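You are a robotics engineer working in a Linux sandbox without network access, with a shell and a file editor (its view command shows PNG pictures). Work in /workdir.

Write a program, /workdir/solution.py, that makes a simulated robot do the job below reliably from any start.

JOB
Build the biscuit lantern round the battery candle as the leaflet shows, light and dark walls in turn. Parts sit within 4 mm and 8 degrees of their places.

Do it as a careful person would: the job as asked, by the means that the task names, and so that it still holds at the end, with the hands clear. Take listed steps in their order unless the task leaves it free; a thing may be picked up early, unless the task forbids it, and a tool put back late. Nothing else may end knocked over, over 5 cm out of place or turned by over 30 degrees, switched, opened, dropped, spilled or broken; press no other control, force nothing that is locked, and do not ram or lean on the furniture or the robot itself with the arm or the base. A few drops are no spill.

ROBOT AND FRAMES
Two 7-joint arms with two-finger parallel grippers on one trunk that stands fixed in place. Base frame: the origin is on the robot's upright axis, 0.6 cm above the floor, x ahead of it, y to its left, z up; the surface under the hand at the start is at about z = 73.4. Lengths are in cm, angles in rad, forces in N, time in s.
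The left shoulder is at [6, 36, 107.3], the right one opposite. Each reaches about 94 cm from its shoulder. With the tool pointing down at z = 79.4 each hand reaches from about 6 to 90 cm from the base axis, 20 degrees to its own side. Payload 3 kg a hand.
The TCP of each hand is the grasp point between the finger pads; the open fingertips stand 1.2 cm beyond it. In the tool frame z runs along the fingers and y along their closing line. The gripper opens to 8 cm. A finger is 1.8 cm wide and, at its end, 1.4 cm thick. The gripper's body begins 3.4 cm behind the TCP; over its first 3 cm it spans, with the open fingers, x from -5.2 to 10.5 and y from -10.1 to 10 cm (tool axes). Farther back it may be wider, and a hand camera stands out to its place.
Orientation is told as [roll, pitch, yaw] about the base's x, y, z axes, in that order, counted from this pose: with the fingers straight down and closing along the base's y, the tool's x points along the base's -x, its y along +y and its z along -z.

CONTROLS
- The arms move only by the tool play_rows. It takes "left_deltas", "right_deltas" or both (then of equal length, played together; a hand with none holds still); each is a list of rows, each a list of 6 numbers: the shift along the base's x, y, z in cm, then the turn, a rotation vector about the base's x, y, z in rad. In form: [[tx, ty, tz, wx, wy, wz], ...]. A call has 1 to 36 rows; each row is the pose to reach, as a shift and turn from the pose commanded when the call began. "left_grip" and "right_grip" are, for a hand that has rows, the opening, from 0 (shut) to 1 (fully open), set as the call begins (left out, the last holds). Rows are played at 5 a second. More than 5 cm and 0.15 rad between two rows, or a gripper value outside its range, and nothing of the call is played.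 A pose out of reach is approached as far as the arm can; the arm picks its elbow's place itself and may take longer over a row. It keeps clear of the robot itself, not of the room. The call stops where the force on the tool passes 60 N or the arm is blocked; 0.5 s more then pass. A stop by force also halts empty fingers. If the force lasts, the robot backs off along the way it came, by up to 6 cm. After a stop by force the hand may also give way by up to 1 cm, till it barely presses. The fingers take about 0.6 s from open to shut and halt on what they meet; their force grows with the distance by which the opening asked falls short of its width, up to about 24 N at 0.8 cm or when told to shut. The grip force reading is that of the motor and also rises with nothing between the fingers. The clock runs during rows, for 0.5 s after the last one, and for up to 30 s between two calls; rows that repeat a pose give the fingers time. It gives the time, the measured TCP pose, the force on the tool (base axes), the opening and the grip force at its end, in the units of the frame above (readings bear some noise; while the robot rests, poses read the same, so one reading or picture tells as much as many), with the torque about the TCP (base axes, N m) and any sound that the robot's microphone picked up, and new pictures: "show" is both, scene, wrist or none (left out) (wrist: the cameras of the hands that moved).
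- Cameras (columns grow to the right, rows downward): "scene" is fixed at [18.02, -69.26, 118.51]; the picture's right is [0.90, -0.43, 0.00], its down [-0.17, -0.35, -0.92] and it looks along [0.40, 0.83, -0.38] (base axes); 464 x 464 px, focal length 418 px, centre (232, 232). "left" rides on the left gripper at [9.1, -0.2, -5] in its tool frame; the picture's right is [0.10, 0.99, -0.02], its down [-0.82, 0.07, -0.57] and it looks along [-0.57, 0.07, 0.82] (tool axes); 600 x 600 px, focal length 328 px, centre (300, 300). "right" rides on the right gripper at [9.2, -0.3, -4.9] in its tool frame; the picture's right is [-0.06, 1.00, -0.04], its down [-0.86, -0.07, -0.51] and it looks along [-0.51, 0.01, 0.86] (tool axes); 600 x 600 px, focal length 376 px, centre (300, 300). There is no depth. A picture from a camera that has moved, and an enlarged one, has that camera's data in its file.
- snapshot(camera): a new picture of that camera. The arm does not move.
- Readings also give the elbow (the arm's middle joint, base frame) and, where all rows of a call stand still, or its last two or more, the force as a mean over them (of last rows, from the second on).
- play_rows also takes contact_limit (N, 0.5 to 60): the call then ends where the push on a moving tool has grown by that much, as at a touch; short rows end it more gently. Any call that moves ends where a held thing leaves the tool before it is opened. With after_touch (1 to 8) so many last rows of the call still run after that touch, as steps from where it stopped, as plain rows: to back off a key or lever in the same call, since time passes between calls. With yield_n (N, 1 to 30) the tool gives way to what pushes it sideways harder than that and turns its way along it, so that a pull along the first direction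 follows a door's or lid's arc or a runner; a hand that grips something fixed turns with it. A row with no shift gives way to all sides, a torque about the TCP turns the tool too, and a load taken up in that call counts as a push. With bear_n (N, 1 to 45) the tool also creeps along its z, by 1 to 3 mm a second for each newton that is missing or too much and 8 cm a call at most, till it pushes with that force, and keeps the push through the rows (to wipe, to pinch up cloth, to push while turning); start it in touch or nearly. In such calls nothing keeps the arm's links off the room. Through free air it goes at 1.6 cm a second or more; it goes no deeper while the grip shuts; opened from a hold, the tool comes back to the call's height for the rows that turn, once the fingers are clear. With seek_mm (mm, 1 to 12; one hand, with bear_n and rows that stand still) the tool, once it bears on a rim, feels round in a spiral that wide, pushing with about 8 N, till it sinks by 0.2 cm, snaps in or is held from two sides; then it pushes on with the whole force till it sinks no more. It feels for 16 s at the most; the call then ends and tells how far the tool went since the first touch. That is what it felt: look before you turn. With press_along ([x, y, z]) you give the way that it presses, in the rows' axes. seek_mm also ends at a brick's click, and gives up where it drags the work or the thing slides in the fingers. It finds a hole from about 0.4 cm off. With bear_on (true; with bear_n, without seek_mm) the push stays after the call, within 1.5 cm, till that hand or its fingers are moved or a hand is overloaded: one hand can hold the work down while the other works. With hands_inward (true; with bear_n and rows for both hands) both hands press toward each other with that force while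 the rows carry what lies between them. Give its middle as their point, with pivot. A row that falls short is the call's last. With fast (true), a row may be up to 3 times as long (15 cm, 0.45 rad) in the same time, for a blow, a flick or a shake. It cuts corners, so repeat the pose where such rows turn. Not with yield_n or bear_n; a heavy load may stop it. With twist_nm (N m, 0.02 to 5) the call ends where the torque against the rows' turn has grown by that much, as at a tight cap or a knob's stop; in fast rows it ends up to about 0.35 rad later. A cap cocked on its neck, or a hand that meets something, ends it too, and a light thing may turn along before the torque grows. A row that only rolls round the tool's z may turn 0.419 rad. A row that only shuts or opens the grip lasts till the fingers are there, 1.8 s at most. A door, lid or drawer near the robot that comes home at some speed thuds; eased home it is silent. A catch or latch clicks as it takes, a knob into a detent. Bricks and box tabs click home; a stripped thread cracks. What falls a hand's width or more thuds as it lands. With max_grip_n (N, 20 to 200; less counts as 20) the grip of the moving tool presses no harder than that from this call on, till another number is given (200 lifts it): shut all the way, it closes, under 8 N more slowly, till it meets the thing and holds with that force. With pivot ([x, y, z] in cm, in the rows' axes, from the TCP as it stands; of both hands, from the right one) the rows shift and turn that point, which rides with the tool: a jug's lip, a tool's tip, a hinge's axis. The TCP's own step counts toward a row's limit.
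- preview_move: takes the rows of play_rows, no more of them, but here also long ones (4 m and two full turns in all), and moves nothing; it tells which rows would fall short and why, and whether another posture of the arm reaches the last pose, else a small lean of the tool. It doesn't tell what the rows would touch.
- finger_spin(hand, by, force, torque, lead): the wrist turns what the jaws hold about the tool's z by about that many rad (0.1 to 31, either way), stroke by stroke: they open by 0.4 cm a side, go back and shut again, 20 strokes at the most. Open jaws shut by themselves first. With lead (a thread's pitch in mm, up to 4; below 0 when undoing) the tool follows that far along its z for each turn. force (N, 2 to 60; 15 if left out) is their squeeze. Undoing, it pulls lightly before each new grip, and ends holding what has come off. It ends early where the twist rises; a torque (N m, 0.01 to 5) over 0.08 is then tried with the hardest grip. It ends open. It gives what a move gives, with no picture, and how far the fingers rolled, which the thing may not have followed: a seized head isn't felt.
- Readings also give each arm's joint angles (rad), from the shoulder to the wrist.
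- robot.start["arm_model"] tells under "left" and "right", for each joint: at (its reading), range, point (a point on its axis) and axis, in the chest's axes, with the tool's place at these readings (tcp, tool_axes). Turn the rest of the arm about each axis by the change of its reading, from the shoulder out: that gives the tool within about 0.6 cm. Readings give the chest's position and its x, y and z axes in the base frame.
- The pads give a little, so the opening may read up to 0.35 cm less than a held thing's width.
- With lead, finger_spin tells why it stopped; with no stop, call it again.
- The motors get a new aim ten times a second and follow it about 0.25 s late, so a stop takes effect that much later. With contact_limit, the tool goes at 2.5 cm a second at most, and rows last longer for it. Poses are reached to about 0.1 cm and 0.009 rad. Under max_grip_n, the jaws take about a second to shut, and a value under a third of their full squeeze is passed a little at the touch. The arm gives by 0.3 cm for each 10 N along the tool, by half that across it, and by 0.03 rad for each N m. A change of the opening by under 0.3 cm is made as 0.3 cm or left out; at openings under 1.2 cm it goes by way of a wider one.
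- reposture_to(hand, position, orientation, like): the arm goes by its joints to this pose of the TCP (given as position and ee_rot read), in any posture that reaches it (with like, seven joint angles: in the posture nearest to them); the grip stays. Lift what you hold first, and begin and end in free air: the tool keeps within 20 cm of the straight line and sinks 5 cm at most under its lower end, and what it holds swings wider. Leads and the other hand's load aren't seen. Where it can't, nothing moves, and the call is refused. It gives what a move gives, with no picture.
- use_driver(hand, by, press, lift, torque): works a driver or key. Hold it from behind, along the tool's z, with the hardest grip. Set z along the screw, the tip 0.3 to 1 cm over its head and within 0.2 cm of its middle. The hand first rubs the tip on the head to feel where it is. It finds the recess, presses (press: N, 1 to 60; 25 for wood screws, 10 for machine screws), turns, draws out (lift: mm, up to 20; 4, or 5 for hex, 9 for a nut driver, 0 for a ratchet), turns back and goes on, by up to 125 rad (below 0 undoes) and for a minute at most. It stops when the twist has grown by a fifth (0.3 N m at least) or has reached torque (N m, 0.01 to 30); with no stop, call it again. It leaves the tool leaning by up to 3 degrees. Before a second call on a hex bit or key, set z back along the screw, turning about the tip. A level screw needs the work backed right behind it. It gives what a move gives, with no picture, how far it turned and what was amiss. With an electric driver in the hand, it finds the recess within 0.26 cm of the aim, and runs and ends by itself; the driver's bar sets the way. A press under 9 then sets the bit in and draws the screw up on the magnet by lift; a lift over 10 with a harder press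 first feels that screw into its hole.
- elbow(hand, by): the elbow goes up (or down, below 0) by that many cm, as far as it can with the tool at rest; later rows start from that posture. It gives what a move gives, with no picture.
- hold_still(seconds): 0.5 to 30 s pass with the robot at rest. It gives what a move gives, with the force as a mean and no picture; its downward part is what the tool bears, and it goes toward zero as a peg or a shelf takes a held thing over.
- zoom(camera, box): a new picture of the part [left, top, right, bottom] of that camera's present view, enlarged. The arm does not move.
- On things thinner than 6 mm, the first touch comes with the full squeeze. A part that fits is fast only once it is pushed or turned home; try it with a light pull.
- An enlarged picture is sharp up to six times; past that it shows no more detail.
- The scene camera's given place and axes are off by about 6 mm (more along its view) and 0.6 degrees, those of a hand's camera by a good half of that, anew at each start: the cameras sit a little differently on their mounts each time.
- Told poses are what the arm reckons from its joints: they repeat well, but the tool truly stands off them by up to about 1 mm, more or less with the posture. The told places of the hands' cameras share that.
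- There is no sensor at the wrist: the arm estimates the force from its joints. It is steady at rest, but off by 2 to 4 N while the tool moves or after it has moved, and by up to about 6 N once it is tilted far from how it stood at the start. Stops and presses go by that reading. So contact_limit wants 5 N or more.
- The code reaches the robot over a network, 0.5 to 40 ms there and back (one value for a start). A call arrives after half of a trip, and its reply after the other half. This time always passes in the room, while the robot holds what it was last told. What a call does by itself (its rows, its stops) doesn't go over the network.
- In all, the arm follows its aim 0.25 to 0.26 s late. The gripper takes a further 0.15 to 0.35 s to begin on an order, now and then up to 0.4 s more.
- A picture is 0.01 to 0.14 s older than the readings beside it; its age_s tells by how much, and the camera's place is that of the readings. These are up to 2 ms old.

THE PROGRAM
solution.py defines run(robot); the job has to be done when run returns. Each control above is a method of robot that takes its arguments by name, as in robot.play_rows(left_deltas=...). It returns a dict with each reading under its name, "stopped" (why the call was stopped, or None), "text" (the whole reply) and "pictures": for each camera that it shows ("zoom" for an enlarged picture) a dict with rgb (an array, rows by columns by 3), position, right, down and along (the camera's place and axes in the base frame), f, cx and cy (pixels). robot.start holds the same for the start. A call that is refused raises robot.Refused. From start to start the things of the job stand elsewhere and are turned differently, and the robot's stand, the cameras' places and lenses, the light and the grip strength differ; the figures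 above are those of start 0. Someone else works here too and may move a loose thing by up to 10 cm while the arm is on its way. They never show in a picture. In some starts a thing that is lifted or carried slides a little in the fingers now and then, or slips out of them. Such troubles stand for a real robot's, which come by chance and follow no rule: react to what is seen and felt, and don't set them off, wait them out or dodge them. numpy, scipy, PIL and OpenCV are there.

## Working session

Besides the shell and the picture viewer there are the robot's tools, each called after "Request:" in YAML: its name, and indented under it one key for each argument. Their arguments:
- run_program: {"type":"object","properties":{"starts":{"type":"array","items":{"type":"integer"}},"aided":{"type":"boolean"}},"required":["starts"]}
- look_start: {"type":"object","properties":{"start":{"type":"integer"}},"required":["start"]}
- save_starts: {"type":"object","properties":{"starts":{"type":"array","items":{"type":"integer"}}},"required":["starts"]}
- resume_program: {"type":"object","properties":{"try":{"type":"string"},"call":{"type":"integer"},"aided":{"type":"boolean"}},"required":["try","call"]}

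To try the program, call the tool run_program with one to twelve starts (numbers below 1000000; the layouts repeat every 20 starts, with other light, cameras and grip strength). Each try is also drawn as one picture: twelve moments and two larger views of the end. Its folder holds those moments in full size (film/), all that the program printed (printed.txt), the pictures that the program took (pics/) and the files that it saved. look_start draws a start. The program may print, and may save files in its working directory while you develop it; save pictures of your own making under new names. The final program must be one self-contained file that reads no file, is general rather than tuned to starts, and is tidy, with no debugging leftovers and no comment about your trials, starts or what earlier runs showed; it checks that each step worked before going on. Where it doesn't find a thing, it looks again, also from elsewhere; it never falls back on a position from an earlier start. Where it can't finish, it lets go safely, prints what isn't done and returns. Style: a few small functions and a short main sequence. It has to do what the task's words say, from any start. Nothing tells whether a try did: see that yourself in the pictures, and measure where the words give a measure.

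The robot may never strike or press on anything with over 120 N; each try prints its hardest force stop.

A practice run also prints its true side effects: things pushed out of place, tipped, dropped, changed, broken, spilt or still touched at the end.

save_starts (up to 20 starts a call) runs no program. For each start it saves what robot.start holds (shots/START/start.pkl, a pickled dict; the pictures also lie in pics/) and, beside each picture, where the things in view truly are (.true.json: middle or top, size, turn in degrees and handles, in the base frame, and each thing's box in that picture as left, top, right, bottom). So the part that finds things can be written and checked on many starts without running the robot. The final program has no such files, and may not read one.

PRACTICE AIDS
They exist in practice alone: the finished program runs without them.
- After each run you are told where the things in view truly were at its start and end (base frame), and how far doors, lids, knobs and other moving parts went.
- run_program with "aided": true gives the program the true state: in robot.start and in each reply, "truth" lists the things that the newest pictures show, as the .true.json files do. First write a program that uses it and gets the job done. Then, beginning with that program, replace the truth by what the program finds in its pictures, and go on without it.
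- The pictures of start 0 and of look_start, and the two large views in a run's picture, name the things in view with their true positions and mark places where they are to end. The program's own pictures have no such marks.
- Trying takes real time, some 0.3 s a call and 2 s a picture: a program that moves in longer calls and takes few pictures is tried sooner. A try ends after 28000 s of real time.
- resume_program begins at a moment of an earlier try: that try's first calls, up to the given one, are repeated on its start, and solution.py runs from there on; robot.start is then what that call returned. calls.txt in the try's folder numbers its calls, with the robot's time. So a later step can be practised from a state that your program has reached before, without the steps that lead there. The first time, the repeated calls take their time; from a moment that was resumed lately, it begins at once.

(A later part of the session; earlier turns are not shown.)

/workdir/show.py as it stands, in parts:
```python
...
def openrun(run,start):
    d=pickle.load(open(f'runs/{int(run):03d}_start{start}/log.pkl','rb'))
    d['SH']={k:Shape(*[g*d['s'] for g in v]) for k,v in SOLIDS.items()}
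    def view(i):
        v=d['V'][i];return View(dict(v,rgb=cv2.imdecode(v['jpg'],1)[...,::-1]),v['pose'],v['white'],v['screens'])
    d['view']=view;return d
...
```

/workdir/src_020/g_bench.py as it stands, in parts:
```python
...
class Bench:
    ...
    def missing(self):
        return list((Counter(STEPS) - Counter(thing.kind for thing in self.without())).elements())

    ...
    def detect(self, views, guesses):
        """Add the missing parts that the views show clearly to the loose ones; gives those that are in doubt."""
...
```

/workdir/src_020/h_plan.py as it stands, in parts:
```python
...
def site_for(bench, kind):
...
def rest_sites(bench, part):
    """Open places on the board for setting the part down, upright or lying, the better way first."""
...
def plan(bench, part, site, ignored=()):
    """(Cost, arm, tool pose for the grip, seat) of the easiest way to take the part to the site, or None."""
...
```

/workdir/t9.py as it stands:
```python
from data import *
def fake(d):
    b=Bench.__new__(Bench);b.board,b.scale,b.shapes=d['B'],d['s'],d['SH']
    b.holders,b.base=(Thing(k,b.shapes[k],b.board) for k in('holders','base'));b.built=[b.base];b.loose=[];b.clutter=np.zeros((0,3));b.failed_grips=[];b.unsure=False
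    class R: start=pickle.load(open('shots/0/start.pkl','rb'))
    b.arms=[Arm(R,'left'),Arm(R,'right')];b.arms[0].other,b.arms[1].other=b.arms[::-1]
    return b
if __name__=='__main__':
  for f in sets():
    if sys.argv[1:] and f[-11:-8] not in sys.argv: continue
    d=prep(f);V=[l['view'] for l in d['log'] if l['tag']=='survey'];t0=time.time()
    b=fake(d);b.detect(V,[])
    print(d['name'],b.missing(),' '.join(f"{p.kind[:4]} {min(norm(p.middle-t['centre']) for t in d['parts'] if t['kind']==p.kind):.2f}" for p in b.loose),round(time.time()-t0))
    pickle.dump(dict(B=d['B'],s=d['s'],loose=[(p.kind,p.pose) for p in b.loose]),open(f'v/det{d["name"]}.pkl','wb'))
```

Request:
run_program:
  starts: [500,501,502,503,504,505,506,507,508,515,516,518]

```text
start 500: the program ran to its end; ended at 988 s after 631 calls; force stops 0; side effects: none; picture: runs/020_start500/film.png
truly, at the start (base frame, cm): battery candle middle [51.1, -8.3, 76.4], turned 148.0 degrees; star wall middle [61.9, 33.8, 79.0], turned -96.0 degrees; arch wall middle [55.2, 32.8, 79.0], turned -93.0 degrees; star wall middle [70.6, 23.1, 79.0], turned -93.0 degrees; arch wall middle [52.6, 22.8, 79.0], turned 103.0 degrees; star wall middle [69.7, 34.0, 79.0], turned 82.0 degrees; arch wall middle [60.7, 21.3, 79.0], turned -75.0 degrees; lantern roof middle [69.7, -15.9, 77.9], turned -80.0 degrees; large ring biscuit middle [47.8, 8.9, 75.3], turned 8.0 degrees; small ring biscuit middle [42.5, -19.7, 74.9], turned -103.0 degrees; meringue dome middle [77.4, 0.8, 75.7], turned 79.0 degrees; crescent topper middle [46.1, -17.2, 77.7], turned 38.0 degrees; cookie pack middle [52.2, -31.3, 75.2], turned -82.0 degrees; cookie pack middle [45.9, -40.9, 75.2], turned -89.0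 degrees; cookie pack middle [68.5, -31.1, 75.2], turned -93.0 degrees; cookie pack middle [57.6, -41.8, 75.2], turned -87.0 degrees
truly, at the end (base frame, cm): battery candle middle [64.3, 7.3, 78.3], turned -165.0 degrees; star wall middle [66.4, 3.0, 80.9], turned -154.0 degrees; arch wall middle [61.7, 3.3, 80.9], turned -33.0 degrees; star wall middle [59.5, 7.5, 80.9], turned -93.0 degrees; arch wall middle [62.1, 11.6, 80.9], turned -152.0 degrees; star wall middle [66.9, 11.4, 80.9], turned -33.0 degrees; arch wall middle [69.1, 7.1, 80.9], turned -93.0 degrees; lantern roof middle [64.3, 7.4, 87.9], turned -32.0 degrees; large ring biscuit middle [64.3, 7.3, 86.7], turned 23.0 degrees; small ring biscuit middle [64.3, 7.5, 88.0], turned 120.0 degrees; meringue dome middle [64.2, 7.5, 89.7], turned 34.0 degrees; crescent topper middle [64.2, 7.5, 91.9], turned 87.0 degrees; cookie pack middle [45.9, -40.9, 75.2], turned -89.0 degrees; brown carton left bottom flap middle [43.7, -56.2, 74.5], turned to 0.0 degrees (shut 90.0, open 0.0); cookie pack middle [57.6, -41.8, 75.2], turned -87.0 degrees; cookie pack middle [52.2, -31.3, 75.2], turned -82.0 degrees
truly, parts that move: brown carton left bottom flap turns from 90 (shut) to 0 (open) degrees: 0 at the start, 0 to 0 on the way, 0 at the end
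The lantern is built.

start 501: the program ran to its end; ended at 964 s after 643 calls; force stops 0; side effects: none; picture: runs/020_start501/film.png
truly, at the start (base frame, cm): battery candle middle [79.8, 9.3, 77.7], turned -36.0 degrees; star wall middle [59.9, 33.1, 80.3], turned 85.0 degrees; arch wall middle [66.7, 43.7, 80.3], turned 85.0 degrees; star wall middle [63.7, 37.2, 80.3], turned 80.0 degrees; arch wall middle [55.3, 41.1, 80.3], turned 107.0 degrees; star wall middle [70.2, 44.2, 80.3], turned 81.0 degrees; arch wall middle [73.5, 35.8, 80.3], turned 94.0 degrees; lantern roof middle [79.9, -3.2, 79.2], turned -10.0 degrees; large ring biscuit middle [64.8, 1.9, 76.6], turned 51.0 degrees; small ring biscuit middle [52.5, 9.4, 76.6], turned 43.0 degrees; meringue dome middle [51.4, 15.8, 77.1], turned -40.0 degrees; crescent topper middle [54.9, -9.5, 79.0], turned -3.0 degrees; cookie pack middle [62.3, -18.0, 76.7], turned -96.0 degrees; lantern base middle [69.0, 19.4, 77.4], turned -86.0 degrees; wooden parts board middle [67.0, 19.3, 76.1], turned -86.0 degrees; cookie pack middle [55.3, -28.8, 77.3], turned -33.0 degrees
truly, at the end (base frame, cm): battery candle middle [69.0, 19.4, 79.6], turned -83.0 degrees; star wall middle [71.6, 15.4, 82.2], turned 33.0 degrees; arch wall middle [66.8, 15.1, 82.2], turned -27.0 degrees; star wall middle [71.1, 23.6, 82.2], turned -27.0 degrees; arch wall middle [66.4, 23.4, 82.2], turned -147.0 degrees; star wall middle [64.3, 19.0, 82.2], turned 94.0 degrees; arch wall middle [73.8, 19.7, 82.2], turned 92.0 degrees; lantern roof middle [69.1, 19.3, 89.2], turned 33.0 degrees; large ring biscuit middle [69.0, 19.3, 87.9], turned 93.0 degrees; small ring biscuit middle [69.1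, 19.4, 89.2], turned 74.0 degrees; meringue dome middle [69.0, 19.3, 90.9], turned -9.0 degrees; crescent topper middle [69.0, 19.4, 93.1], turned -87.0 degrees; brown carton back bottom flap middle [51.2, -56.9, 76.1], turned to 0.0 degrees (shut 90.0, open 0.0); brown carton front bottom flap middle [57.6, -43.3, 75.2], turned to 0.0 degrees (shut 90.0, open 0.0); cookie pack middle [55.3, -28.8, 77.3], turned -33.0 degrees; brown carton left bottom flap middle [59.4, -40.3, 75.8], turned to 0.0 degrees (shut 90.0, open 0.0)
truly, parts that move: brown carton left bottom flap turns from 90 (shut) to 0 (open) degrees: 0 at the start, 0 to 0 on the way, 0 at the end; brown carton left wall turns from 90 (shut) to 0 (open) degrees: 2 at the start, 2 to 2 on the way, 2 at the end; brown carton back bottom flap turns from 90 (shut) to 0 (open) degrees: 0 at the start, 0 to 0 on the way, 0 at the end; brown carton front bottom flap turns from 90 (shut) to 0 (open) degrees: 0 at the start, 0 to 0 on the way, 0 at the end
The lantern is built.

start 502: the program ran to its end; ended at 969 s after 659 calls; force stops 0; side effects: none; picture: runs/020_start502/film.png
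truly, at the start (base frame, cm): battery candle middle [50.8, -0.7, 76.8], turned -138.0 degrees; star wall middle [67.8, 16.3, 79.5], turned -98.0 degrees; arch wall middle [62.4, 23.8, 79.5], turned 86.0 degrees; star wall middle [61.8, 15.1, 79.5], turned 86.0 degrees; arch wall middle [54.4, 24.4, 79.5], turned -94.0 degrees; star wall middle [52.1, 14.9, 79.5], turned 91.0 degrees; arch wall middle [68.4, 24.8, 79.5], turned 85.0 degrees; lantern roof middle [67.4, -24.7, 78.4], turned 53.0 degrees; large ring biscuit middle [50.8, -19.4, 75.7], turned 56.0 degrees; small ring biscuit middle [44.5, -11.4, 75.7], turned -120.0 degrees; meringue dome middle [45.8, 18.6, 76.2], turned 38.0 degrees; crescent topper middle [46.7, -28.3, 78.1], turned -103.0 degrees; lantern base middle [63.1, -1.2, 76.6], turned -94.0 degrees; wooden parts board middle [61.1, -1.1, 75.2], turned -94.0 degrees; cookie pack middle [67.4, -39.5, 75.5], turned -112.0 degrees; folded teal t-shirt middle [66.1, 47.8, 76.8], turned -93.0 degrees
truly, at the end (base frame, cm): battery candle middle [63.1, -1.2, 78.7], turned -108.0 degrees; star wall middle [58.3, -0.9, 81.4], turned -94.0 degrees; arch wall middle [67.8, -1.6, 81.4], turned 86.0 degrees; star wall middle [65.1, -5.6, 81.4], turned -154.0 degrees; arch wall middle [60.4, -5.2, 81.4], turned -34.0 degrees; star wall middle [65.7, 2.7, 81.4], turned 146.0 degrees; arch wall middle [61.0, 3.1, 81.4], turned -154.0 degrees; lantern roof middle [63.0, -1.1, 88.3], turned 86.0 degrees; large ring biscuit middle [63.1, -1.1, 87.1], turned 67.0 degrees; small ring biscuit middle [63.0, -1.1, 88.4], turned -133.0 degrees; meringue dome middle [63.0, -1.1, 90.1], turned 54.0 degrees; crescent topper middle [63.0, -1.2, 92.3], turned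 -95.0 degrees; cookie pack middle [42.7, -50.1, 76.4], turned 67.0 degrees; cookie pack middle [45.6, -39.1, 75.5], turned -69.0 degrees; cookie pack middle [60.7, -49.7, 75.5], turned -106.0 degrees; brown carton left bottom flap middle [44.0, -63.5, 74.9], turned to 0.0 degrees (shut 90.0, open 0.0)
truly, parts that move: brown carton left bottom flap turns from 90 (shut) to 0 (open) degrees: 0 at the start, 0 to 0 on the way, 0 at the end
The lantern is built.

start 503: the program did not end by itself; ended at 155 s after 74 calls; force stops 0; side effects: none; picture: runs/020_start503/film.png
truly, at the start (base frame, cm): battery candle middle [38.3, 35.5, 77.3], turned -114.0 degrees; star wall middle [43.0, 40.4, 79.9], turned 101.0 degrees; arch wall middle [44.3, 33.2, 79.9], turned -96.0 degrees; star wall middle [53.2, 40.7, 79.9], turned 96.0 degrees; arch wall middle [51.6, 31.4, 79.9], turned -100.0 degrees; star wall middle [63.0, 41.1, 79.9], turned 102.0 degrees; arch wall middle [59.2, 33.3, 79.9], turned 95.0 degrees; lantern roof middle [70.0, -7.4, 78.9], turned 63.0 degrees; large ring biscuit middle [71.5, 17.9, 76.2], turned 153.0 degrees; small ring biscuit middle [40.6, 2.4, 76.2], turned 42.0 degrees; meringue dome middle [45.2, 2.9, 76.7], turned 99.0 degrees; crescent topper middle [47.3, -8.9, 78.6], turned -103.0 degrees; lantern base middle [58.4, 16.2, 77.1], turned -84.0 degrees; wooden parts board middle [56.4, 16.0, 75.7], turned -84.0 degrees; cookie pack middle [56.3, -23.9, 78.6], turned -123.0 degrees; folded teal t-shirt middle [52.5, 65.0, 77.3], turned -82.0 degrees
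truly, at the end (base frame, cm): battery candle middle [38.3, 35.5, 77.3], turned -114.0 degrees; star wall middle [43.0, 40.4, 79.9], turned 101.0 degrees; arch wall middle [44.3, 33.2, 79.9], turned -96.0 degrees; star wall middle [53.2, 40.7, 79.9], turned 96.0 degrees; arch wall middle [51.6, 31.4, 79.9], turned -100.0 degrees; star wall middle [63.0, 41.1, 79.9], turned 102.0 degrees; arch wall middle [59.2, 33.3, 79.9], turned 95.0 degrees; lantern roof middle [70.0, -7.4, 78.9], turned 63.0 degrees; large ring biscuit middle [71.5, 17.9, 76.2], turned 153.0 degrees; small ring biscuit middle [40.6, 2.4, 76.2], turned 42.0 degrees; meringue dome middle [45.2, 2.9, 76.7], turned 99.0 degrees; crescent topper middle [47.3, -8.9, 78.6], turned -103.0 degrees; washing-up liquid middle [86.9, -21.5, 85.6], turned 121.0 degrees; cookie pack middle [68.5, -23.7, 76.3], turned -97.0 degrees; cookie pack middle [56.3, -23.9, 78.6], turned -123.0 degrees; cookie pack middle [63.1, -33.7, 78.6], turned -76.0 degrees
truly, parts that move: brown carton left wall turns from 90 (shut) to 0 (open) degrees: 2 at the start, 2 to 2 on the way, 2 at the end; brown carton left bottom flap turns from 90 (shut) to 0 (open) degrees: 0 at the start, 0 to 0 on the way, 0 at the end

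start 504: the program ran to its end; ended at 1116 s after 775 calls; force stops 0; side effects: none; picture: runs/020_start504/film.png
truly, at the start (base frame, cm): battery candle middle [59.8, 13.4, 76.2], turned -151.0 degrees; star wall middle [54.8, 15.5, 78.6], turned -109.0 degrees; arch wall middle [64.2, 15.4, 78.6], turned -95.0 degrees; star wall middle [62.4, 22.9, 78.6], turned -110.0 degrees; arch wall middle [55.6, 25.5, 78.6], turned -92.0 degrees; star wall middle [72.3, 22.9, 78.6], turned 85.0 degrees; arch wall middle [69.1, 14.7, 78.6], turned 79.0 degrees; lantern roof middle [71.9, -20.4, 77.6], turned 151.0 degrees; large ring biscuit middle [49.9, -30.2, 74.1], turned -81.0 degrees; small ring biscuit middle [46.9, -16.9, 75.2], turned -74.0 degrees; meringue dome middle [50.3, 11.9, 75.6], turned -101.0 degrees; crescent topper middle [50.6, -20.3, 77.4], turned -174.0 degrees; lantern base middle [65.3, 0.3, 76.0], turned -95.0 degrees; wooden parts board middle [63.4, 0.4, 74.7], turned -95.0 degrees; cookie pack middle [68.9, -37.0, 75.4], turned -104.0 degrees; cookie pack middle [53.6, -38.9, 75.4], turned -99.0 degrees
truly, at the end (base frame, cm): battery candle middle [65.3, 0.3, 77.9], turned -63.0 degrees; star wall middle [60.9, 0.6, 80.4], turned -95.0 degrees; arch wall middle [69.7, -0.2, 80.4], turned 86.0 degrees; star wall middle [67.8, 3.9, 80.4], turned 145.0 degrees; arch wall middle [62.8, -3.4, 80.4], turned -35.0 degrees; star wall middle [67.1, -3.8, 80.4], turned -155.0 degrees; arch wall middle [63.4, 4.3, 80.4], turned -155.0 degrees; lantern roof middle [65.3, 0.3, 86.9], turned 145.0 degrees; large ring biscuit middle [65.3, 0.3, 85.7], turned -128.0 degrees; small ring biscuit middle [65.3, 0.3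, 86.9], turned -152.0 degrees; meringue dome middle [65.2, 0.3, 88.6], turned -72.0 degrees; crescent topper middle [65.3, 0.3, 90.5], turned -94.0 degrees; cookie pack middle [46.8, -47.4, 76.3], turned 87.0 degrees; cookie pack middle [53.6, -38.9, 75.4], turned -99.0 degrees; cookie pack middle [58.8, -48.4, 75.4], turned -97.0 degrees; brown carton left bottom flap middle [45.6, -61.8, 74.5], turned to 0.0 degrees (shut 90.0, open 0.0)
truly, parts that move: brown carton left bottom flap turns from 90 (shut) to 0 (open) degrees: 0 at the start, 0 to 0 on the way, 0 at the end
The lantern is built.

start 505: the program ran to its end; ended at 1220 s after 759 calls; force stops 0; side effects: none; picture: runs/020_start505/film.png
truly, at the start (base frame, cm): battery candle middle [45.6, -0.3, 75.5], turned -91.0 degrees; star wall middle [55.4, 23.2, 78.7], turned 104.0 degrees; arch wall middle [63.2, 24.6, 78.7], turned 100.0 degrees; star wall middle [72.5, 15.4, 78.7], turned -93.0 degrees; arch wall middle [63.2, 14.6, 78.7], turned 103.0 degrees; star wall middle [74.3, 23.4, 78.7], turned 89.0 degrees; arch wall middle [57.2, 16.3, 78.7], turned -93.0 degrees; lantern roof middle [71.3, -18.3, 77.7], turned -86.0 degrees; large ring biscuit middle [55.6, -29.3, 75.0], turned 58.0 degrees; small ring biscuit middle [47.2, -11.6, 75.1], turned 99.0 degrees; meringue dome middle [50.8, 26.3, 75.6], turned -88.0 degrees; crescent topper middle [49.3, -25.9, 77.4], turned 60.0 degrees; cookie pack middle [55.7, -37.5, 78.0], turned -99.0 degrees; lantern base middle [66.4, 0.3, 75.9], turned -93.0 degrees; wooden parts board middle [64.4, 0.4, 74.6], turned -93.0 degrees; folded teal t-shirt middle [68.7, 49.3, 76.3], turned -92.0 degrees
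truly, at the end (base frame, cm): battery candle middle [66.4, 0.3, 78.0], turned -31.0 degrees; star wall middle [61.8, 0.6, 80.5], turned -93.0 degrees; arch wall middle [63.8, -3.6, 80.5], turned 147.0 degrees; star wall middle [68.4, -3.9, 80.5], turned 27.0 degrees; arch wall middle [71.0, 0.0, 80.5], turned 87.0 degrees; star wall middle [68.9, 4.1, 80.5], turned 147.0 degrees; arch wall middle [64.3, 4.4, 80.5], turned 27.0 degrees; lantern roof middle [66.4, 0.4, 87.2], turned -93.0 degrees; large ring biscuit middle [66.4, 0.4, 86.0], turned -103.0 degrees; small ring biscuit middle [66.4, 0.3, 87.3], turned 96.0 degrees; meringue dome middle [66.4, 0.3, 88.9], turned -163.0 degrees; crescent topper middle [66.3, 0.3, 91.0], turned 86.0 degrees; cookie pack middle [55.8, -37.5, 78.0], turned -99.0 degrees; cookie pack middle [48.0, -48.9, 75.1], turned -86.0 degrees; cookie pack middle [61.1, -48.5, 75.1], turned -95.0 degrees; brown carton left bottom flap middle [48.3, -62.3, 74.4], turned to 0.0 degrees (shut 90.0, open 0.0)
truly, parts that move: brown carton left bottom flap turns from 90 (shut) to 0 (open) degrees: 0 at the start, 0 to 0 on the way, 0 at the end
Trouble: injected
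Trouble: the right arm stopped: stopped in row 5 (right hand): the force on the tool changed by as much as was asked; the commanded pose now lies on the row's line, as far along as the tool got
The lantern is built.

start 506: the program ran to its end; ended at 924 s after 601 calls; force stops 0; side effects: none; picture: runs/020_start506/film.png
truly, at the start (base frame, cm): battery candle middle [82.7, -4.1, 77.6], turned 45.0 degrees; star wall middle [65.1, 9.9, 80.1], turned 93.0 degrees; arch wall middle [57.1, 20.0, 80.1], turned 85.0 degrees; star wall middle [74.3, 12.7, 80.1], turned -89.0 degrees; arch wall middle [57.1, 12.3, 80.1], turned 96.0 degrees; star wall middle [71.8, 20.5, 80.1], turned 92.0 degrees; arch wall middle [66.5, 20.8, 80.1], turned -89.0 degrees; lantern roof middle [77.5, -29.3, 79.0], turned 10.0 degrees; large ring biscuit middle [84.4, -14.7, 76.5], turned -75.0 degrees; small ring biscuit middle [50.8, -25.0, 76.2], turned 101.0 degrees; meringue dome middle [72.5, -17.4, 77.0], turned -114.0 degrees; crescent topper middle [54.3, -29.2, 78.8], turned 87.0 degrees; folded teal t-shirt middle [67.8, 46.2, 77.7], turned -87.0 degrees; folded teal t-shirt middle [68.4, 45.5, 75.7], turned -90.0 degrees; cookie pack middle [61.6, -41.5, 76.5], turned -101.0 degrees; lantern base middle [69.5, -2.8, 77.3], turned -89.0 degrees
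truly, at the end (base frame, cm): battery candle middle [69.5, -2.8, 79.4], turned 60.0 degrees; star wall middle [71.8, -6.8, 81.9], turned -149.0 degrees; arch wall middle [74.0, -2.7, 81.9], turned 91.0 degrees; star wall middle [64.9, -3.0, 81.9], turned -88.0 degrees; arch wall middle [67.1, 1.1, 81.9], turned -148.0 degrees; star wall middle [71.7, 1.2, 81.9], turned 151.0 degrees; arch wall middle [67.2, -6.8, 81.9], turned -29.0 degrees; lantern roof middle [69.4, -2.8, 88.5], turned -29.0 degrees; large ring biscuit middle [69.5, -2.7, 87.3], turned -47.0 degrees; small ring biscuit middle [69.4, -2.7, 88.6], turned 132.0 degrees; meringue dome middle [69.4, -2.8, 90.2], turned -174.0 degrees; crescent topper middle [69.4, -2.7, 92.3], turned -88.0 degrees; cookie pack middle [55.0, -53.3, 76.5], turned -85.0 degrees; cookie pack middle [61.6, -41.5, 76.5], turned -101.0 degrees; folded teal t-shirt middle [67.8, 46.2, 77.7], turned -87.0 degrees; cookie pack middle [67.3, -52.1, 77.6], turned 153.0 degrees
The lantern is built.

start 507: the program ran to its end; ended at 1271 s after 894 calls; force stops 0; side effects: none; picture: runs/020_start507/film.png
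truly, at the start (base frame, cm): battery candle middle [55.1, -11.1, 76.0], turned -64.0 degrees; star wall middle [56.0, 36.5, 78.5], turned 98.0 degrees; arch wall middle [45.5, 29.6, 78.5], turned -81.0 degrees; star wall middle [59.7, 28.8, 78.5], turned -96.0 degrees; arch wall middle [46.8, 36.5, 78.5], turned -84.0 degrees; star wall middle [59.4, 36.8, 78.5], turned 93.0 degrees; arch wall middle [54.8, 30.9, 78.5], turned -82.0 degrees; lantern roof middle [69.3, -10.6, 77.4], turned 49.0 degrees; large ring biscuit middle [41.2, -0.2, 74.7], turned -79.0 degrees; small ring biscuit middle [71.9, 6.7, 75.0], turned -11.0 degrees; meringue dome middle [47.4, 22.3, 75.4], turned 103.0 degrees; crescent topper middle [45.1, -12.9, 77.2], turned -38.0 degrees; lantern base middle [58.8, 14.4, 75.8], turned -84.0 degrees; wooden parts board middle [57.0, 14.2, 74.5], turned -84.0 degrees; cookie pack middle [48.2, -26.0, 75.0], turned -91.0 degrees; washing-up liquid middle [86.1, 41.1, 84.5], turned 121.0 degrees
truly, at the end (base frame, cm): battery candle middle [58.8, 14.4, 77.8], turned 56.0 degrees; star wall middle [54.4, 14.0, 80.2], turned 95.0 degrees; arch wall middle [63.3, 14.8, 80.2], turned -84.0 degrees; star wall middle [60.7, 18.5, 80.2], turned -24.0 degrees; arch wall middle [57.0, 10.3, 80.2], turned -25.0 degrees; star wall middle [61.5, 10.8, 80.2], turned 35.0 degrees; arch wall middle [56.3, 18.1, 80.2], turned 36.0 degrees; lantern roof middle [58.8, 14.5, 86.7], turned 156.0 degrees; large ring biscuit middle [58.8, 14.5, 85.6], turned -108.0 degrees; small ring biscuit middle [58.8, 14.5, 86.8], turned -59.0 degrees; meringue dome middle [58.9, 14.5, 88.4], turned 149.0 degrees; crescent topper middle [58.8, 14.5, 90.4], turned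 94.0 degrees; cookie pack middle [50.5, -34.8, 76.0], turned 90.0 degrees; brown carton left bottom flap middle [54.1, -47.6, 74.3], turned to 0.0 degrees (shut 90.0, open 0.0); brown carton front bottom flap middle [53.7, -51.1, 73.6], turned to 0.0 degrees (shut 90.0, open 0.0); cookie pack middle [48.2, -26.0, 75.0], turned -91.0 degrees
truly, parts that move: brown carton left bottom flap turns from 90 (shut) to 0 (open) degrees: 0 at the start, 0 to 0 on the way, 0 at the end; brown carton front bottom flap turns from 90 (shut) to 0 (open) degrees: 0 at the start, 0 to 0 on the way, 0 at the end
The lantern is built.

start 508: the program ran to its end; ended at 981 s after 658 calls; force stops 0; side effects: none; picture: runs/020_start508/film.png
truly, at the start (base frame, cm): battery candle middle [85.4, 26.1, 77.0], turned 62.0 degrees; star wall middle [61.4, 33.4, 79.6], turned -105.0 degrees; arch wall middle [69.9, 29.3, 79.6], turned -81.0 degrees; star wall middle [72.7, 40.3, 79.6], turned -84.0 degrees; arch wall middle [77.0, 33.1, 79.6], turned 81.0 degrees; star wall middle [79.0, 40.3, 79.6], turned 91.0 degrees; arch wall middle [65.2, 39.7, 79.6], turned -86.0 degrees; lantern roof middle [76.3, -3.0, 78.5], turned 146.0 degrees; large ring biscuit middle [55.7, 29.5, 76.0], turned -175.0 degrees; small ring biscuit middle [64.0, -9.5, 76.0], turned 118.0 degrees; meringue dome middle [59.3, 39.3, 76.4], turned 84.0 degrees; crescent topper middle [60.4, -7.4, 78.3], turned 90.0 degrees; cookie pack middle [65.0, -21.6, 76.0], turned -87.0 degrees; lantern base middle [74.1, 16.0, 76.8], turned -89.0 degrees; wooden parts board middle [72.2, 16.0, 75.4], turned -89.0 degrees; cookie pack middle [80.8, -21.8, 77.0], turned -116.0 degrees
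truly, at the end (base frame, cm): battery candle middle [74.1, 16.0, 78.9], turned 18.0 degrees; star wall middle [69.5, 15.9, 81.4], turned 91.0 degrees; arch wall middle [78.8, 16.1, 81.4], turned -89.0 degrees; star wall middle [76.5, 12.0, 81.4], turned 31.0 degrees; arch wall middle [71.8, 20.0, 81.4], turned 31.0 degrees; star wall middle [76.4, 20.0, 81.4], turned -29.0 degrees; arch wall middle [71.9, 11.9, 81.4], turned -29.0 degrees; lantern roof middle [74.1, 15.9, 88.2], turned 151.0 degrees; large ring biscuit middle [74.1, 15.9, 87.0], turned -172.0 degrees; small ring biscuit middle [74.2, 15.9, 88.3], turned 116.0 degrees; meringue dome middle [74.1, 15.9, 90.0], turned 101.0 degrees; crescent topper middle [74.1, 15.8, 92.0], turned 92.0 degrees; cookie pack middle [59.4, -34.6, 76.0], turned -90.0 degrees; brown carton left bottom flap middle [61.0, -47.8, 75.2], turned to 0.0 degrees (shut 90.0, open 0.0); brown carton front bottom flap middle [60.7, -51.3, 74.5], turned to 0.0 degrees (shut 90.0, open 0.0); brown carton left wall middle [69.5, -47.6, 75.2], turned to 2.0 degrees (shut 90.0, open 0.0)
truly, parts that move: brown carton left bottom flap turns from 90 (shut) to 0 (open) degrees: 0 at the start, 0 to 0 on the way, 0 at the end; brown carton left wall turns from 90 (shut) to 0 (open) degrees: 2 at the start, 2 to 2 on the way, 2 at the end; brown carton back bottom flap turns from 90 (shut) to 0 (open) degrees: 0 at the start, 0 to 0 on the way, 0 at the end; brown carton front bottom flap turns from 90 (shut) to 0 (open) degrees: 0 at the start, 0 to 0 on the way, 0 at the end
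The lantern is built.

start 515: the program ran to its end; ended at 1995 s after 1083 calls; force stops 0; side effects: none; picture: runs/020_start515/film.png
truly, at the start (base frame, cm): battery candle middle [63.7, 20.0, 76.2], turned 76.0 degrees; star wall middle [75.0, 12.4, 78.8], turned -92.0 degrees; arch wall middle [68.9, 20.5, 78.8], turned 80.0 degrees; star wall middle [65.5, 10.8, 78.8], turned 93.0 degrees; arch wall middle [59.6, 21.6, 78.8], turned 88.0 degrees; star wall middle [74.0, 21.6, 78.8], turned 89.0 degrees; arch wall middle [56.9, 14.4, 78.8], turned -82.0 degrees; lantern roof middle [74.1, -19.8, 77.8], turned -170.0 degrees; large ring biscuit middle [54.5, 2.8, 75.2], turned 9.0 degrees; small ring biscuit middle [55.4, -13.6, 75.2], turned -146.0 degrees; meringue dome middle [48.1, -20.7, 75.0], turned -166.0 degrees; crescent topper middle [53.2, -30.3, 77.5], turned -47.0 degrees; folded teal t-shirt middle [70.3, 45.8, 76.3], turned -91.0 degrees; folded teal t-shirt middle [70.9, 45.1, 74.3], turned -93.0 degrees; cookie pack middle [56.9, -41.0, 75.9], turned 48.0 degrees; lantern base middle [69.1, -3.2, 76.0], turned -92.0 degrees
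truly, at the end (base frame, cm): 
Trouble: the arch wall does not sit right
Trouble: no arch wall was found
Trouble: no arch wall was found
Trouble: no arch wall was found
Trouble: no arch wall was found
Trouble: no arch wall was found
Trouble: no arch wall was found
Trouble: no arch wall was found
Trouble: no arch wall was found
Trouble: the arch wall cannot be gripped where it is
Trouble: no arch wall was found
Trouble: no arch wall was found
Trouble: no arch wall was found
Not done: arch wall, roof, large ring, small ring, dome, crescent.

start 516: the program did not end by itself; ended at 137 s after 64 calls; force stops 0; side effects: none; picture: runs/020_start516/film.png
truly, at the start (base frame, cm): battery candle middle [68.7, -1.6, 76.6], turned -129.0 degrees; star wall middle [64.8, 25.3, 79.1], turned -109.0 degrees; arch wall middle [76.6, 36.7, 79.1], turned 88.0 degrees; star wall middle [72.3, 25.8, 79.1], turned 82.0 degrees; arch wall middle [60.6, 35.5, 79.1], turned -107.0 degrees; star wall middle [69.0, 36.5, 79.1], turned 73.0 degrees; arch wall middle [78.1, 26.9, 79.1], turned 88.0 degrees; lantern roof middle [77.4, -14.9, 78.1], turned 112.0 degrees; large ring biscuit middle [59.7, 0.9, 75.5], turned 15.0 degrees; small ring biscuit middle [63.1, -8.1, 75.5], turned -38.0 degrees; meringue dome middle [61.3, -18.5, 75.4], turned -110.0 degrees; crescent topper middle [54.2, -12.5, 77.8], turned 93.0 degrees; cookie pack middle [62.1, -27.9, 75.7], turned -96.0 degrees; cookie pack middle [55.3, -34.7, 75.7], turned -131.0 degrees
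truly, at the end (base frame, cm): battery candle middle [68.7, -1.6, 76.6], turned -129.0 degrees; star wall middle [64.8, 25.3, 79.1], turned -109.0 degrees; arch wall middle [76.6, 36.7, 79.1], turned 88.0 degrees; star wall middle [72.3, 25.8, 79.1], turned 82.0 degrees; arch wall middle [60.6, 35.5, 79.1], turned -107.0 degrees; star wall middle [69.0, 36.5, 79.1], turned 73.0 degrees; arch wall middle [78.1, 26.9, 79.1], turned 88.0 degrees; lantern roof middle [77.4, -14.9, 78.1], turned 112.0 degrees; large ring biscuit middle [59.7, 0.9, 75.5], turned 15.0 degrees; small ring biscuit middle [63.1, -8.1, 75.5], turned -38.0 degrees; meringue dome middle [61.3, -18.5, 75.4], turned -110.0 degrees; crescent topper middle [54.2, -12.5, 77.8], turned 93.0 degrees; cookie pack middle [62.1, -27.9, 75.7], turned -96.0 degrees; cookie pack middle [77.8, -28.7, 77.9], turned -98.0 degrees; cookie pack middle [55.3, -34.7, 75.7], turned -131.0 degrees; cookie pack middle [66.8, -39.0, 75.7], turned -92.0 degrees
truly, parts that move: brown carton front bottom flap turns from 90 (shut) to 0 (open) degrees: 0 at the start, 0 to 0 on the way, 0 at the end; brown carton left bottom flap turns from 90 (shut) to 0 (open) degrees: 0 at the start, 0 to 0 on the way, 0 at the end; brown carton back bottom flap turns from 90 (shut) to 0 (open) degrees: 0 at the start, 0 to 0 on the way, 0 at the end

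start 518: the program ran to its end; ended at 1065 s after 727 calls; force stops 0; side effects: none; picture: runs/020_start518/film.png
truly, at the start (base frame, cm): battery candle middle [49.7, -12.9, 75.7], turned 174.0 degrees; star wall middle [72.7, 19.1, 78.9], turned 90.0 degrees; arch wall middle [66.6, 28.3, 78.9], turned 92.0 degrees; star wall middle [57.4, 18.7, 78.9], turned 97.0 degrees; arch wall middle [65.2, 21.0, 78.9], turned 100.0 degrees; star wall middle [71.7, 28.7, 78.9], turned 86.0 degrees; arch wall middle [56.4, 28.6, 78.9], turned 79.0 degrees; lantern roof middle [77.9, -16.9, 77.8], turned -39.0 degrees; large ring biscuit middle [53.8, -2.9, 75.2], turned 98.0 degrees; small ring biscuit middle [50.6, -25.3, 74.8], turned 39.0 degrees; meringue dome middle [56.1, -14.7, 75.7], turned -64.0 degrees; crescent topper middle [53.7, -22.2, 77.6], turned -30.0 degrees; cookie pack middle [58.2, -36.1, 77.6], turned -80.0 degrees; lantern base middle [69.8, 3.8, 76.1], turned -88.0 degrees; wooden parts board middle [67.8, 3.7, 74.7], turned -88.0 degrees; cookie pack middle [76.1, -35.4, 75.3], turned -91.0 degrees
truly, at the end (base frame, cm): battery candle middle [69.7, 3.7, 78.2], turned -112.0 degrees; star wall middle [72.2, -0.3, 80.8], turned -148.0 degrees; arch wall middle [67.5, -0.5, 80.8], turned 152.0 degrees; star wall middle [65.0, 3.6, 80.8], turned 92.0 degrees; arch wall middle [74.5, 3.9, 80.8], turned 92.0 degrees; star wall middle [72.0, 7.9, 80.8], turned 152.0 degrees; arch wall middle [67.3, 7.7, 80.8], turned 32.0 degrees; lantern roof middle [69.6, 3.7, 87.7], turned -29.0 degrees; large ring biscuit middle [69.7, 3.7, 86.4], turned 87.0 degrees; small ring biscuit middle [69.6, 3.8, 87.7], turned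 46.0 degrees; meringue dome middle [69.6, 3.8, 89.4], turned -96.0 degrees; crescent topper middle [69.6, 3.8, 91.6], turned 92.0 degrees; cookie pack middle [54.8, -46.9, 76.1], turned 97.0 degrees; cookie pack middle [58.2, -36.1, 77.6], turned -80.0 degrees; brown carton left bottom flap middle [51.7, -63.6, 74.4], turned to 0.0 degrees (shut 90.0, open 0.0); cookie pack middle [69.5, -43.9, 77.6], turned -83.0 degrees
truly, parts that move: brown carton left bottom flap turns from 90 (shut) to 0 (open) degrees: 0 at the start, 0 to 0 on the way, 0 at the end
Trouble: the small ring has slipped out of the fingers
The lantern is built.
```

```bash
cd /workdir; for s in 503 516; do ls -la runs/020_start$s; cat runs/020_start$s/printed.txt | tail -5; tail -3 runs/020_start$s/calls.txt | cut -c1-200; tail -5 runs/020_start$s/log.txt | cut -c1-250; done; free -m; dmesg 2>/dev/null | tail -5; cat /sys/fs/cgroup/memory.events /sys/fs/cgroup/memory.max /sys/fs/cgroup/memory.peak 2>/dev/null
```

```text
total 1336
drwxr-xr-x  4 agent agent    4096 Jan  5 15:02 .
drwxr-xr-x 89 agent agent    4096 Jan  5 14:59 ..
-rw-r--r--  1 agent agent    1333 Jan  1  1970 calls.txt
drwxr-xr-x  2 agent agent    4096 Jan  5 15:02 film
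-rw-r--r--  1 agent agent 1268718 Jan  1  1970 film.png
-rw-r--r--  1 agent agent     704 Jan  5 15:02 log.txt
drwxr-xr-x  2 agent agent    4096 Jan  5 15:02 pics
-rw-r--r--  1 agent agent       0 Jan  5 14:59 printed.txt
-rw-r--r--  1 agent agent   72704 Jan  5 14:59 solution.py
72 151.3 s zoom
73 154.9 s play_rows
74 154.9 s zoom
  64.4 c34 base [58.39 16.19 75.76 | 0.0 0.0 6.3] 0.9914279231004132 [array([202.81, 201.95, 182.39]), array([204.37, 201.86, 179.95])]
  93.5 c52    fit#0 base q0.68 col0.84 n1 [0.03 0.03 0.01 | -0.0 -0.0 0.4] 
  93.5 c52 survey#1 [('dome', 45.3, 2.9, 76.8, 1), ('small', 40.7, 2.4, 76.3, 1), ('arch ', 44.4, 33.2, 80.1, 0), ('roof', 70.0, -7.4, 79.0, 0), ('candl', 38.4, 35.5, 77.5, 1), ('star ', 53.3, 40.7, 80.0, 0), ('large', 71.6, 17.9, 76.3, 1), ('arch ',
 118.5 c58 survey#2 [(3,)] MISSING ['crescent']
 136.2 c66 survey#3 [(3,)] MISSING ['crescent']
total 1256
drwxr-xr-x  4 agent agent    4096 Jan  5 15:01 .
drwxr-xr-x 89 agent agent    4096 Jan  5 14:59 ..
-rw-r--r--  1 agent agent    1144 Jan  1  1970 calls.txt
drwxr-xr-x  2 agent agent    4096 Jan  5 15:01 film
-rw-r--r--  1 agent agent 1185640 Jan  1  1970 film.png
-rw-r--r--  1 agent agent    1360 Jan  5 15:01 log.txt
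drwxr-xr-x  2 agent agent    4096 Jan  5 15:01 pics
-rw-r--r--  1 agent agent       0 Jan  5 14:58 printed.txt
-rw-r--r--  1 agent agent   72704 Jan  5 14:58 solution.py
62 133.4 s play_rows
63 133.5 s zoom
64 137.1 s play_rows
 119.9 c59 survey#2 [('cresc', 54.2, -12.5, 77.8, 0), (3,)]  []
 119.9 c59 plan roof cost 0.42 right [ 77.36 -14.78  79.38  -0.16  -0.07   0.    -1.18] [72.19 11.73 88.79  0.08 -0.15  0.    0.49] 0.3s
 119.9 c59 plan large ring cost 1.09 left [59.64  0.9  76.4  -0.02  0.03  0.    0.  ] [72.16 11.73 87.11 -0.   -0.    0.   -0.56] 0.7s
 119.9 c59 plan small ring cost 0.90 left [63.11 -8.05 76.29 -0.   -0.01  0.   -0.56] [72.19 11.73 88.21 -0.   -0.    0.   -0.3 ] 1.2s
 119.9 c59 plan dome cost 2.34 right [ 61.34 -18.29  76.27   0.08   0.01  -0.    -1.62] [71.66 11.74 89.75 -0.02 -0.49  0.   -0.04] 0.3s
               total        used        free      shared  buff/cache   available
Mem:            3983         368        3308          13         543        3614
Swap:              0           0           0
```

```bash
cd /workdir && grep -n -m1 -B32 -A14 "TROUBLE" runs/020_start515/log.txt | cut -c1-330
```

```text
23- 148.8 c80    fit#6 arch wall q0.84 col0.12 n1 [-0.03 0.03 0.04 | -0.2 0.2 -1.1] 
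24- 148.8 c80   slip [0.04 0.00 -0.05 | 0.5 -0.1 1.0]
25- 152.2 c83    fit#7 arch wall q0.78 col0.12 n1 [0.02 -0.04 0.09 | 0.0 -0.1 -0.1] 
26- 152.2 c83   slip [-0.06 -0.01 -0.08 | -0.1 -0.0 0.1]
27- 154.3 c85   play left {'contact_limit': 8} miss [-0.09 -0.01 -0.20 | -0.2 -0.1 -0.0] gap 0.57 3.1 F [ 0.5 -1.6  3.9] 
28- 154.3 c87    fit#8 arch wall q0.78 col0.13 n1 [0.00 -0.01 -0.14 | -0.4 -0.2 0.0] 
29- 154.3 c87   slip [0.04 0.00 0.13 | 0.1 -0.4 -0.0]
30- 157.6 c91    fit#9 arch wall q0.83 col0.23 n1 [0.12 0.00 0.05 | -0.0 -0.2 0.8] 
31- 157.6 c91 SEATED arch wall [-0.06 -0.12 0.05 | -0.1 0.1 0.8]
32- 159.3 c92 plan candle cost 1.82 left [63.74 19.97 76.96 -0.17  0.31  0.    0.48] [69.06 -3.28 78.77  0.35 -0.01  0.   -1.6 ] 0.5s
33- 172.1 c98    fit#10 candle q0.89 col0.77 n1 [0.04 -0.01 -0.01 | -0.1 -0.5 -0.5] 
34- 172.1 c98 plan candle None 0.5s
35- 172.1 c98 plan candle None 0.5s
36- 172.1 c98 plan candle cost 0.66 left [63.77 19.96 76.87 -0.01 -0.    0.   -0.31] [69.06 -3.28 78.7  -0.   -0.    0.   -0.55] 0.6s
37- 180.8 c102    fit#11 arch wall q0.84 col0.59 n1 [0.03 0.05 -0.04 | 0.0 -0.1 -0.6] 
38- 180.8 c102 plan arch wall cost 0.29 right [59.7  21.59 82.12  0.   -0.    0.    1.53] [ 65.78 -28.55  82.2    0.     0.    -0.    -0.04] 0.1s
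39- 207.5 c121   play right {'contact_limit': 9} miss [-0.02 -0.06 -0.05 | -0.1 -0.1 -0.1] gap 1.56 0.2 F [0.4 1.3 0.9] 
40- 207.5 c122    fit#12 arch wall q0.93 col0.23 n1 [-0.01 0.05 -0.00 | -0.2 -0.2 0.4] 
41- 207.5 c122    fit#13 arch wall q0.86 col0.41 n1 [0.01 -0.05 0.01 | 0.2 0.1 -0.3] 
42- 210.3 c123   play right {'contact_limit': 9} miss [0.02 0.01 -0.02 | -0.1 -0.1 -0.1] gap 1.56 0.1 F [ 0.2  1.5 -0.3] 
43- 214.3 c127   feel 1.56 0.0
44- 219.5 c132   feel 0.57 2.1
45- 219.5 c132 PINCH 0.59 0.57 1.9 True 9s
46- 225.9 c136    fit#14 arch wall q0.95 col0.24 n1 [0.11 0.01 -0.23 | 0.1 0.2 -0.0] 
47- 225.9 c136   slip [-0.12 0.01 0.23 | -0.1 0.2 0.0]
48- 228.3 c139    fit#15 arch wall q0.94 col0.24 n1 [0.02 -0.01 -0.02 | -0.1 0.4 -0.0] 
49- 228.3 c139   slip [-0.05 -0.00 0.02 | 0.1 0.4 -0.0]
50- 230.6 c141   play right {'contact_limit': 8} miss [0.00 0.02 0.06 | 0.1 0.2 0.1] gap 0.57 2.2 F [-1.   1.   1.4] 
51- 230.6 c143    fit#16 arch wall q0.93 col0.26 n1 [-0.03 -0.00 0.26 | 0.2 -0.9 -0.0] 
52- 230.6 c143   slip [0.09 -0.02 -0.26 | -0.2 -0.9 0.0]
53- 233.7 c147    fit#17 arch wall q0.42 col0.15 n4 [-0.66 -0.15 -0.11 | -0.6 -0.9 -6.0] 
54- 233.7 c147 NOT SEATED arch wall [-0.58 -0.22 -0.11 | -0.5 -0.9 -6.0]
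55: 233.7 c147 TROUBLE the arch wall does not sit right
56- 264.5 c171    fit#18 base q0.72 col0.87 n1 [-0.02 0.02 0.01 | -0.0 -0.0 -0.5] 
57- 264.5 c171 survey#19 [('large', 54.5, 2.7, 75.1, 1), ('dome', 48.1, -20.7, 75.1, 30), ('roof', 72.5, -25.5, 77.8, 0), ('small', 55.4, -13.6, 75.2, 0), ('candl', 63.7, 19.9, 76.3, 2), ('star ', 65.5, 10.8, 78.8, 0), ('star ', 74.0, 21.6, 78.8, 0), ('star ', 75.0, 12.4, 78.8, 0), ('arch ', 60.1, -22.1, 78.8, 0), ('cresc', 53.2
58- 297.8 c179 survey#20 [(3,)] MISSING ['arch wall']
59- 311.9 c185 survey#21 [(3,)] MISSING ['arch wall']
60- 326.6 c191 survey#22 [(3,)] MISSING ['arch wall']
61- 340.7 c197 survey#23 [(3,)] MISSING ['arch wall']
62- 355.4 c203 survey#24 [(3,)] MISSING ['arch wall']
63- 355.4 c203 plan candle cost 1.58 left [63.72 19.92 76.84 -0.   -0.39  0.   -0.05] [69.05 -3.27 78.71 -0.26 -0.24  0.   -0.82] 0.5s
64- 369.4 c209    fit#25 candle q0.90 col0.81 n1 [-0.01 0.01 -0.01 | -1.2 2.0 0.2] 
65- 369.4 c209 plan candle cost 0.60 left [63.74 19.95 76.83 -0.01 -0.01  0.   -0.3 ] [69.05 -3.27 78.71 -0.   -0.    0.   -0.56] 0.5s
66- 378.1 c212   play left {'contact_limit': 9} miss [0.02 -0.02 -0.06 | -0.1 0.1 -0.0] gap 4.49 0.0 F [-0.7 -1.   0.6] 
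67- 378.1 c213    fit#26 candle q0.88 col0.65 n1 [0.03 0.02 0.01 | -0.0 -0.1 -0.0] 
68- 378.1 c213    fit#27 candle q0.89 col0.70 n1 [-0.02 -0.01 0.01 | -0.0 -0.0 0.1] 
69- 381.1 c214   play left {'contact_limit': 9} miss [0.05 0.03 -0.01 | -0.1 0.1 -0.0] gap 4.49 0.0 F [-1.3 -1.8 -0.9] 
```

```bash
cd /workdir && sed -n 1,16p runs/020_start515/log.txt | cut -c1-520; OMP_NUM_THREADS=1 python3 show.py 20:515 14 16 17 20; cat > t44.py <<'E'
import resource
from show import *
from t9 import fake
mem=lambda:resource.getrusage(0).ru_maxrss//1024
print(mem())
d=openrun(20,500);print(mem())
r=d['R'][1];b=fake(dict(B=d['board'],s=d['s'],SH=d['SH']))
V=[d['view'](i) for i in r['views']];print(mem())
b.detect(V,[]);print(mem(),b.missing())
b.loose=[]
b.detect(V[:2],[]);print(mem(),b.missing())
b.detect(V[:2],[]);print(mem(),b.missing())
b.detect(V[:2],[]);print(mem(),b.missing())
b.detect(V,[])
p=[p for p in b.loose if p.kind=='dome'][0]
plan(b,p,site_for(b,p.kind));print(mem())
plan(b,p,rest_sites(b,p)[0]);print(mem())
E
OMP_NUM_THREADS=1 python3 t44.py
```

```text
  59.2 c34 base [69.08 -3.25 74.57 | 0.0 0.0 -2.0] 0.9774921170969137 [array([172.77, 188.35, 173.81]), array([218.19, 229.8 , 204.6 ])]
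  87.2 c52    fit#0 base q0.71 col0.87 n1 [-0.02 -0.03 0.02 | -0.0 -0.0 0.4] 
  87.2 c52 survey#1 [('roof', 74.2, -19.9, 77.7, 0), ('small', 55.4, -13.6, 75.2, 1), ('large', 54.5, 2.7, 75.2, 1), ('dome', 48.1, -20.8, 75.1, 30), ('candl', 63.8, 19.9, 76.3, 1), ('arch ', 57.0, 14.4, 78.8, 0), ('arch ', 59.7, 21.5, 78.8, 0), ('star ', 74.1, 21.5, 78.8, 0), ('arch ', 69.0, 20.4, 78.8, 0), ('star ', 75.0, 12.4, 78.8, 0), ('cresc', 53.2, -30.3, 77.5, 0), ('star ', 65.5, 10.7, 78.8, 0), (8,)]  []
  87.2 c52 plan roof cost -0.19 right [ 74.16 -19.9   79.01   0.    -0.     0.     0.18] [69.06 -3.28 88.77 -0.   -0.    0.    0.49] 0.3s
  87.2 c52 plan large ring cost 1.06 left [54.5   2.68 75.99  0.03 -0.    0.   -0.58] [69.06 -3.26 87.09 -0.   -0.    0.   -0.55] 0.6s
  87.2 c52 plan small ring cost 0.71 right [ 55.38 -13.64  75.95  -0.02  -0.     0.     0.49] [69.06 -3.3  88.31 -0.   -0.    0.    0.49] 0.7s
  87.2 c52 plan dome cost 1.25 right [ 48.23 -20.77  75.77   0.01  -0.19   0.    -0.03] [69.55 -3.16 89.76 -0.08  0.34  0.    0.23] 0.4s
  87.2 c52 plan candle None 0.5s
 112.1 c58    fit#2 candle q0.88 col0.77 n1 [-0.07 0.09 0.03 | -1.3 0.6 -0.6] 
 112.1 c58 plan candle None 0.5s
 112.1 c58 plan candle None 0.4s
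 112.1 c58 plan candle None 0.5s
 112.1 c58 plan candle cost 1.82 left [63.74 19.97 76.96 -0.17  0.31  0.    0.48] [69.06 -3.28 78.77  0.35 -0.01  0.   -1.6 ] 0.5s
 121.2 c62    fit#3 arch wall q0.89 col0.65 n1 [-0.01 0.02 -0.06 | -0.1 -0.2 2.4] 
 121.2 c62 plan arch wall cost 0.36 left [69.01 20.47 82.1  -0.17  0.02  0.   -1.74] [ 60.   -22.14  82.2   -0.15  -0.08   0.    -1.08] 0.1s
 130.3 c65   play left {'contact_limit': 9} miss [-0.03 0.04 0.03 | -0.2 -0.1 0.2] gap 1.65 0.0 F [ 0.8  0.4 -0.6] 
97
130
171
363 []
648 ['small ring', 'dome', 'crescent']
795 ['small ring', 'dome', 'crescent']
943 ['small ring', 'dome', 'crescent']
996
996
```

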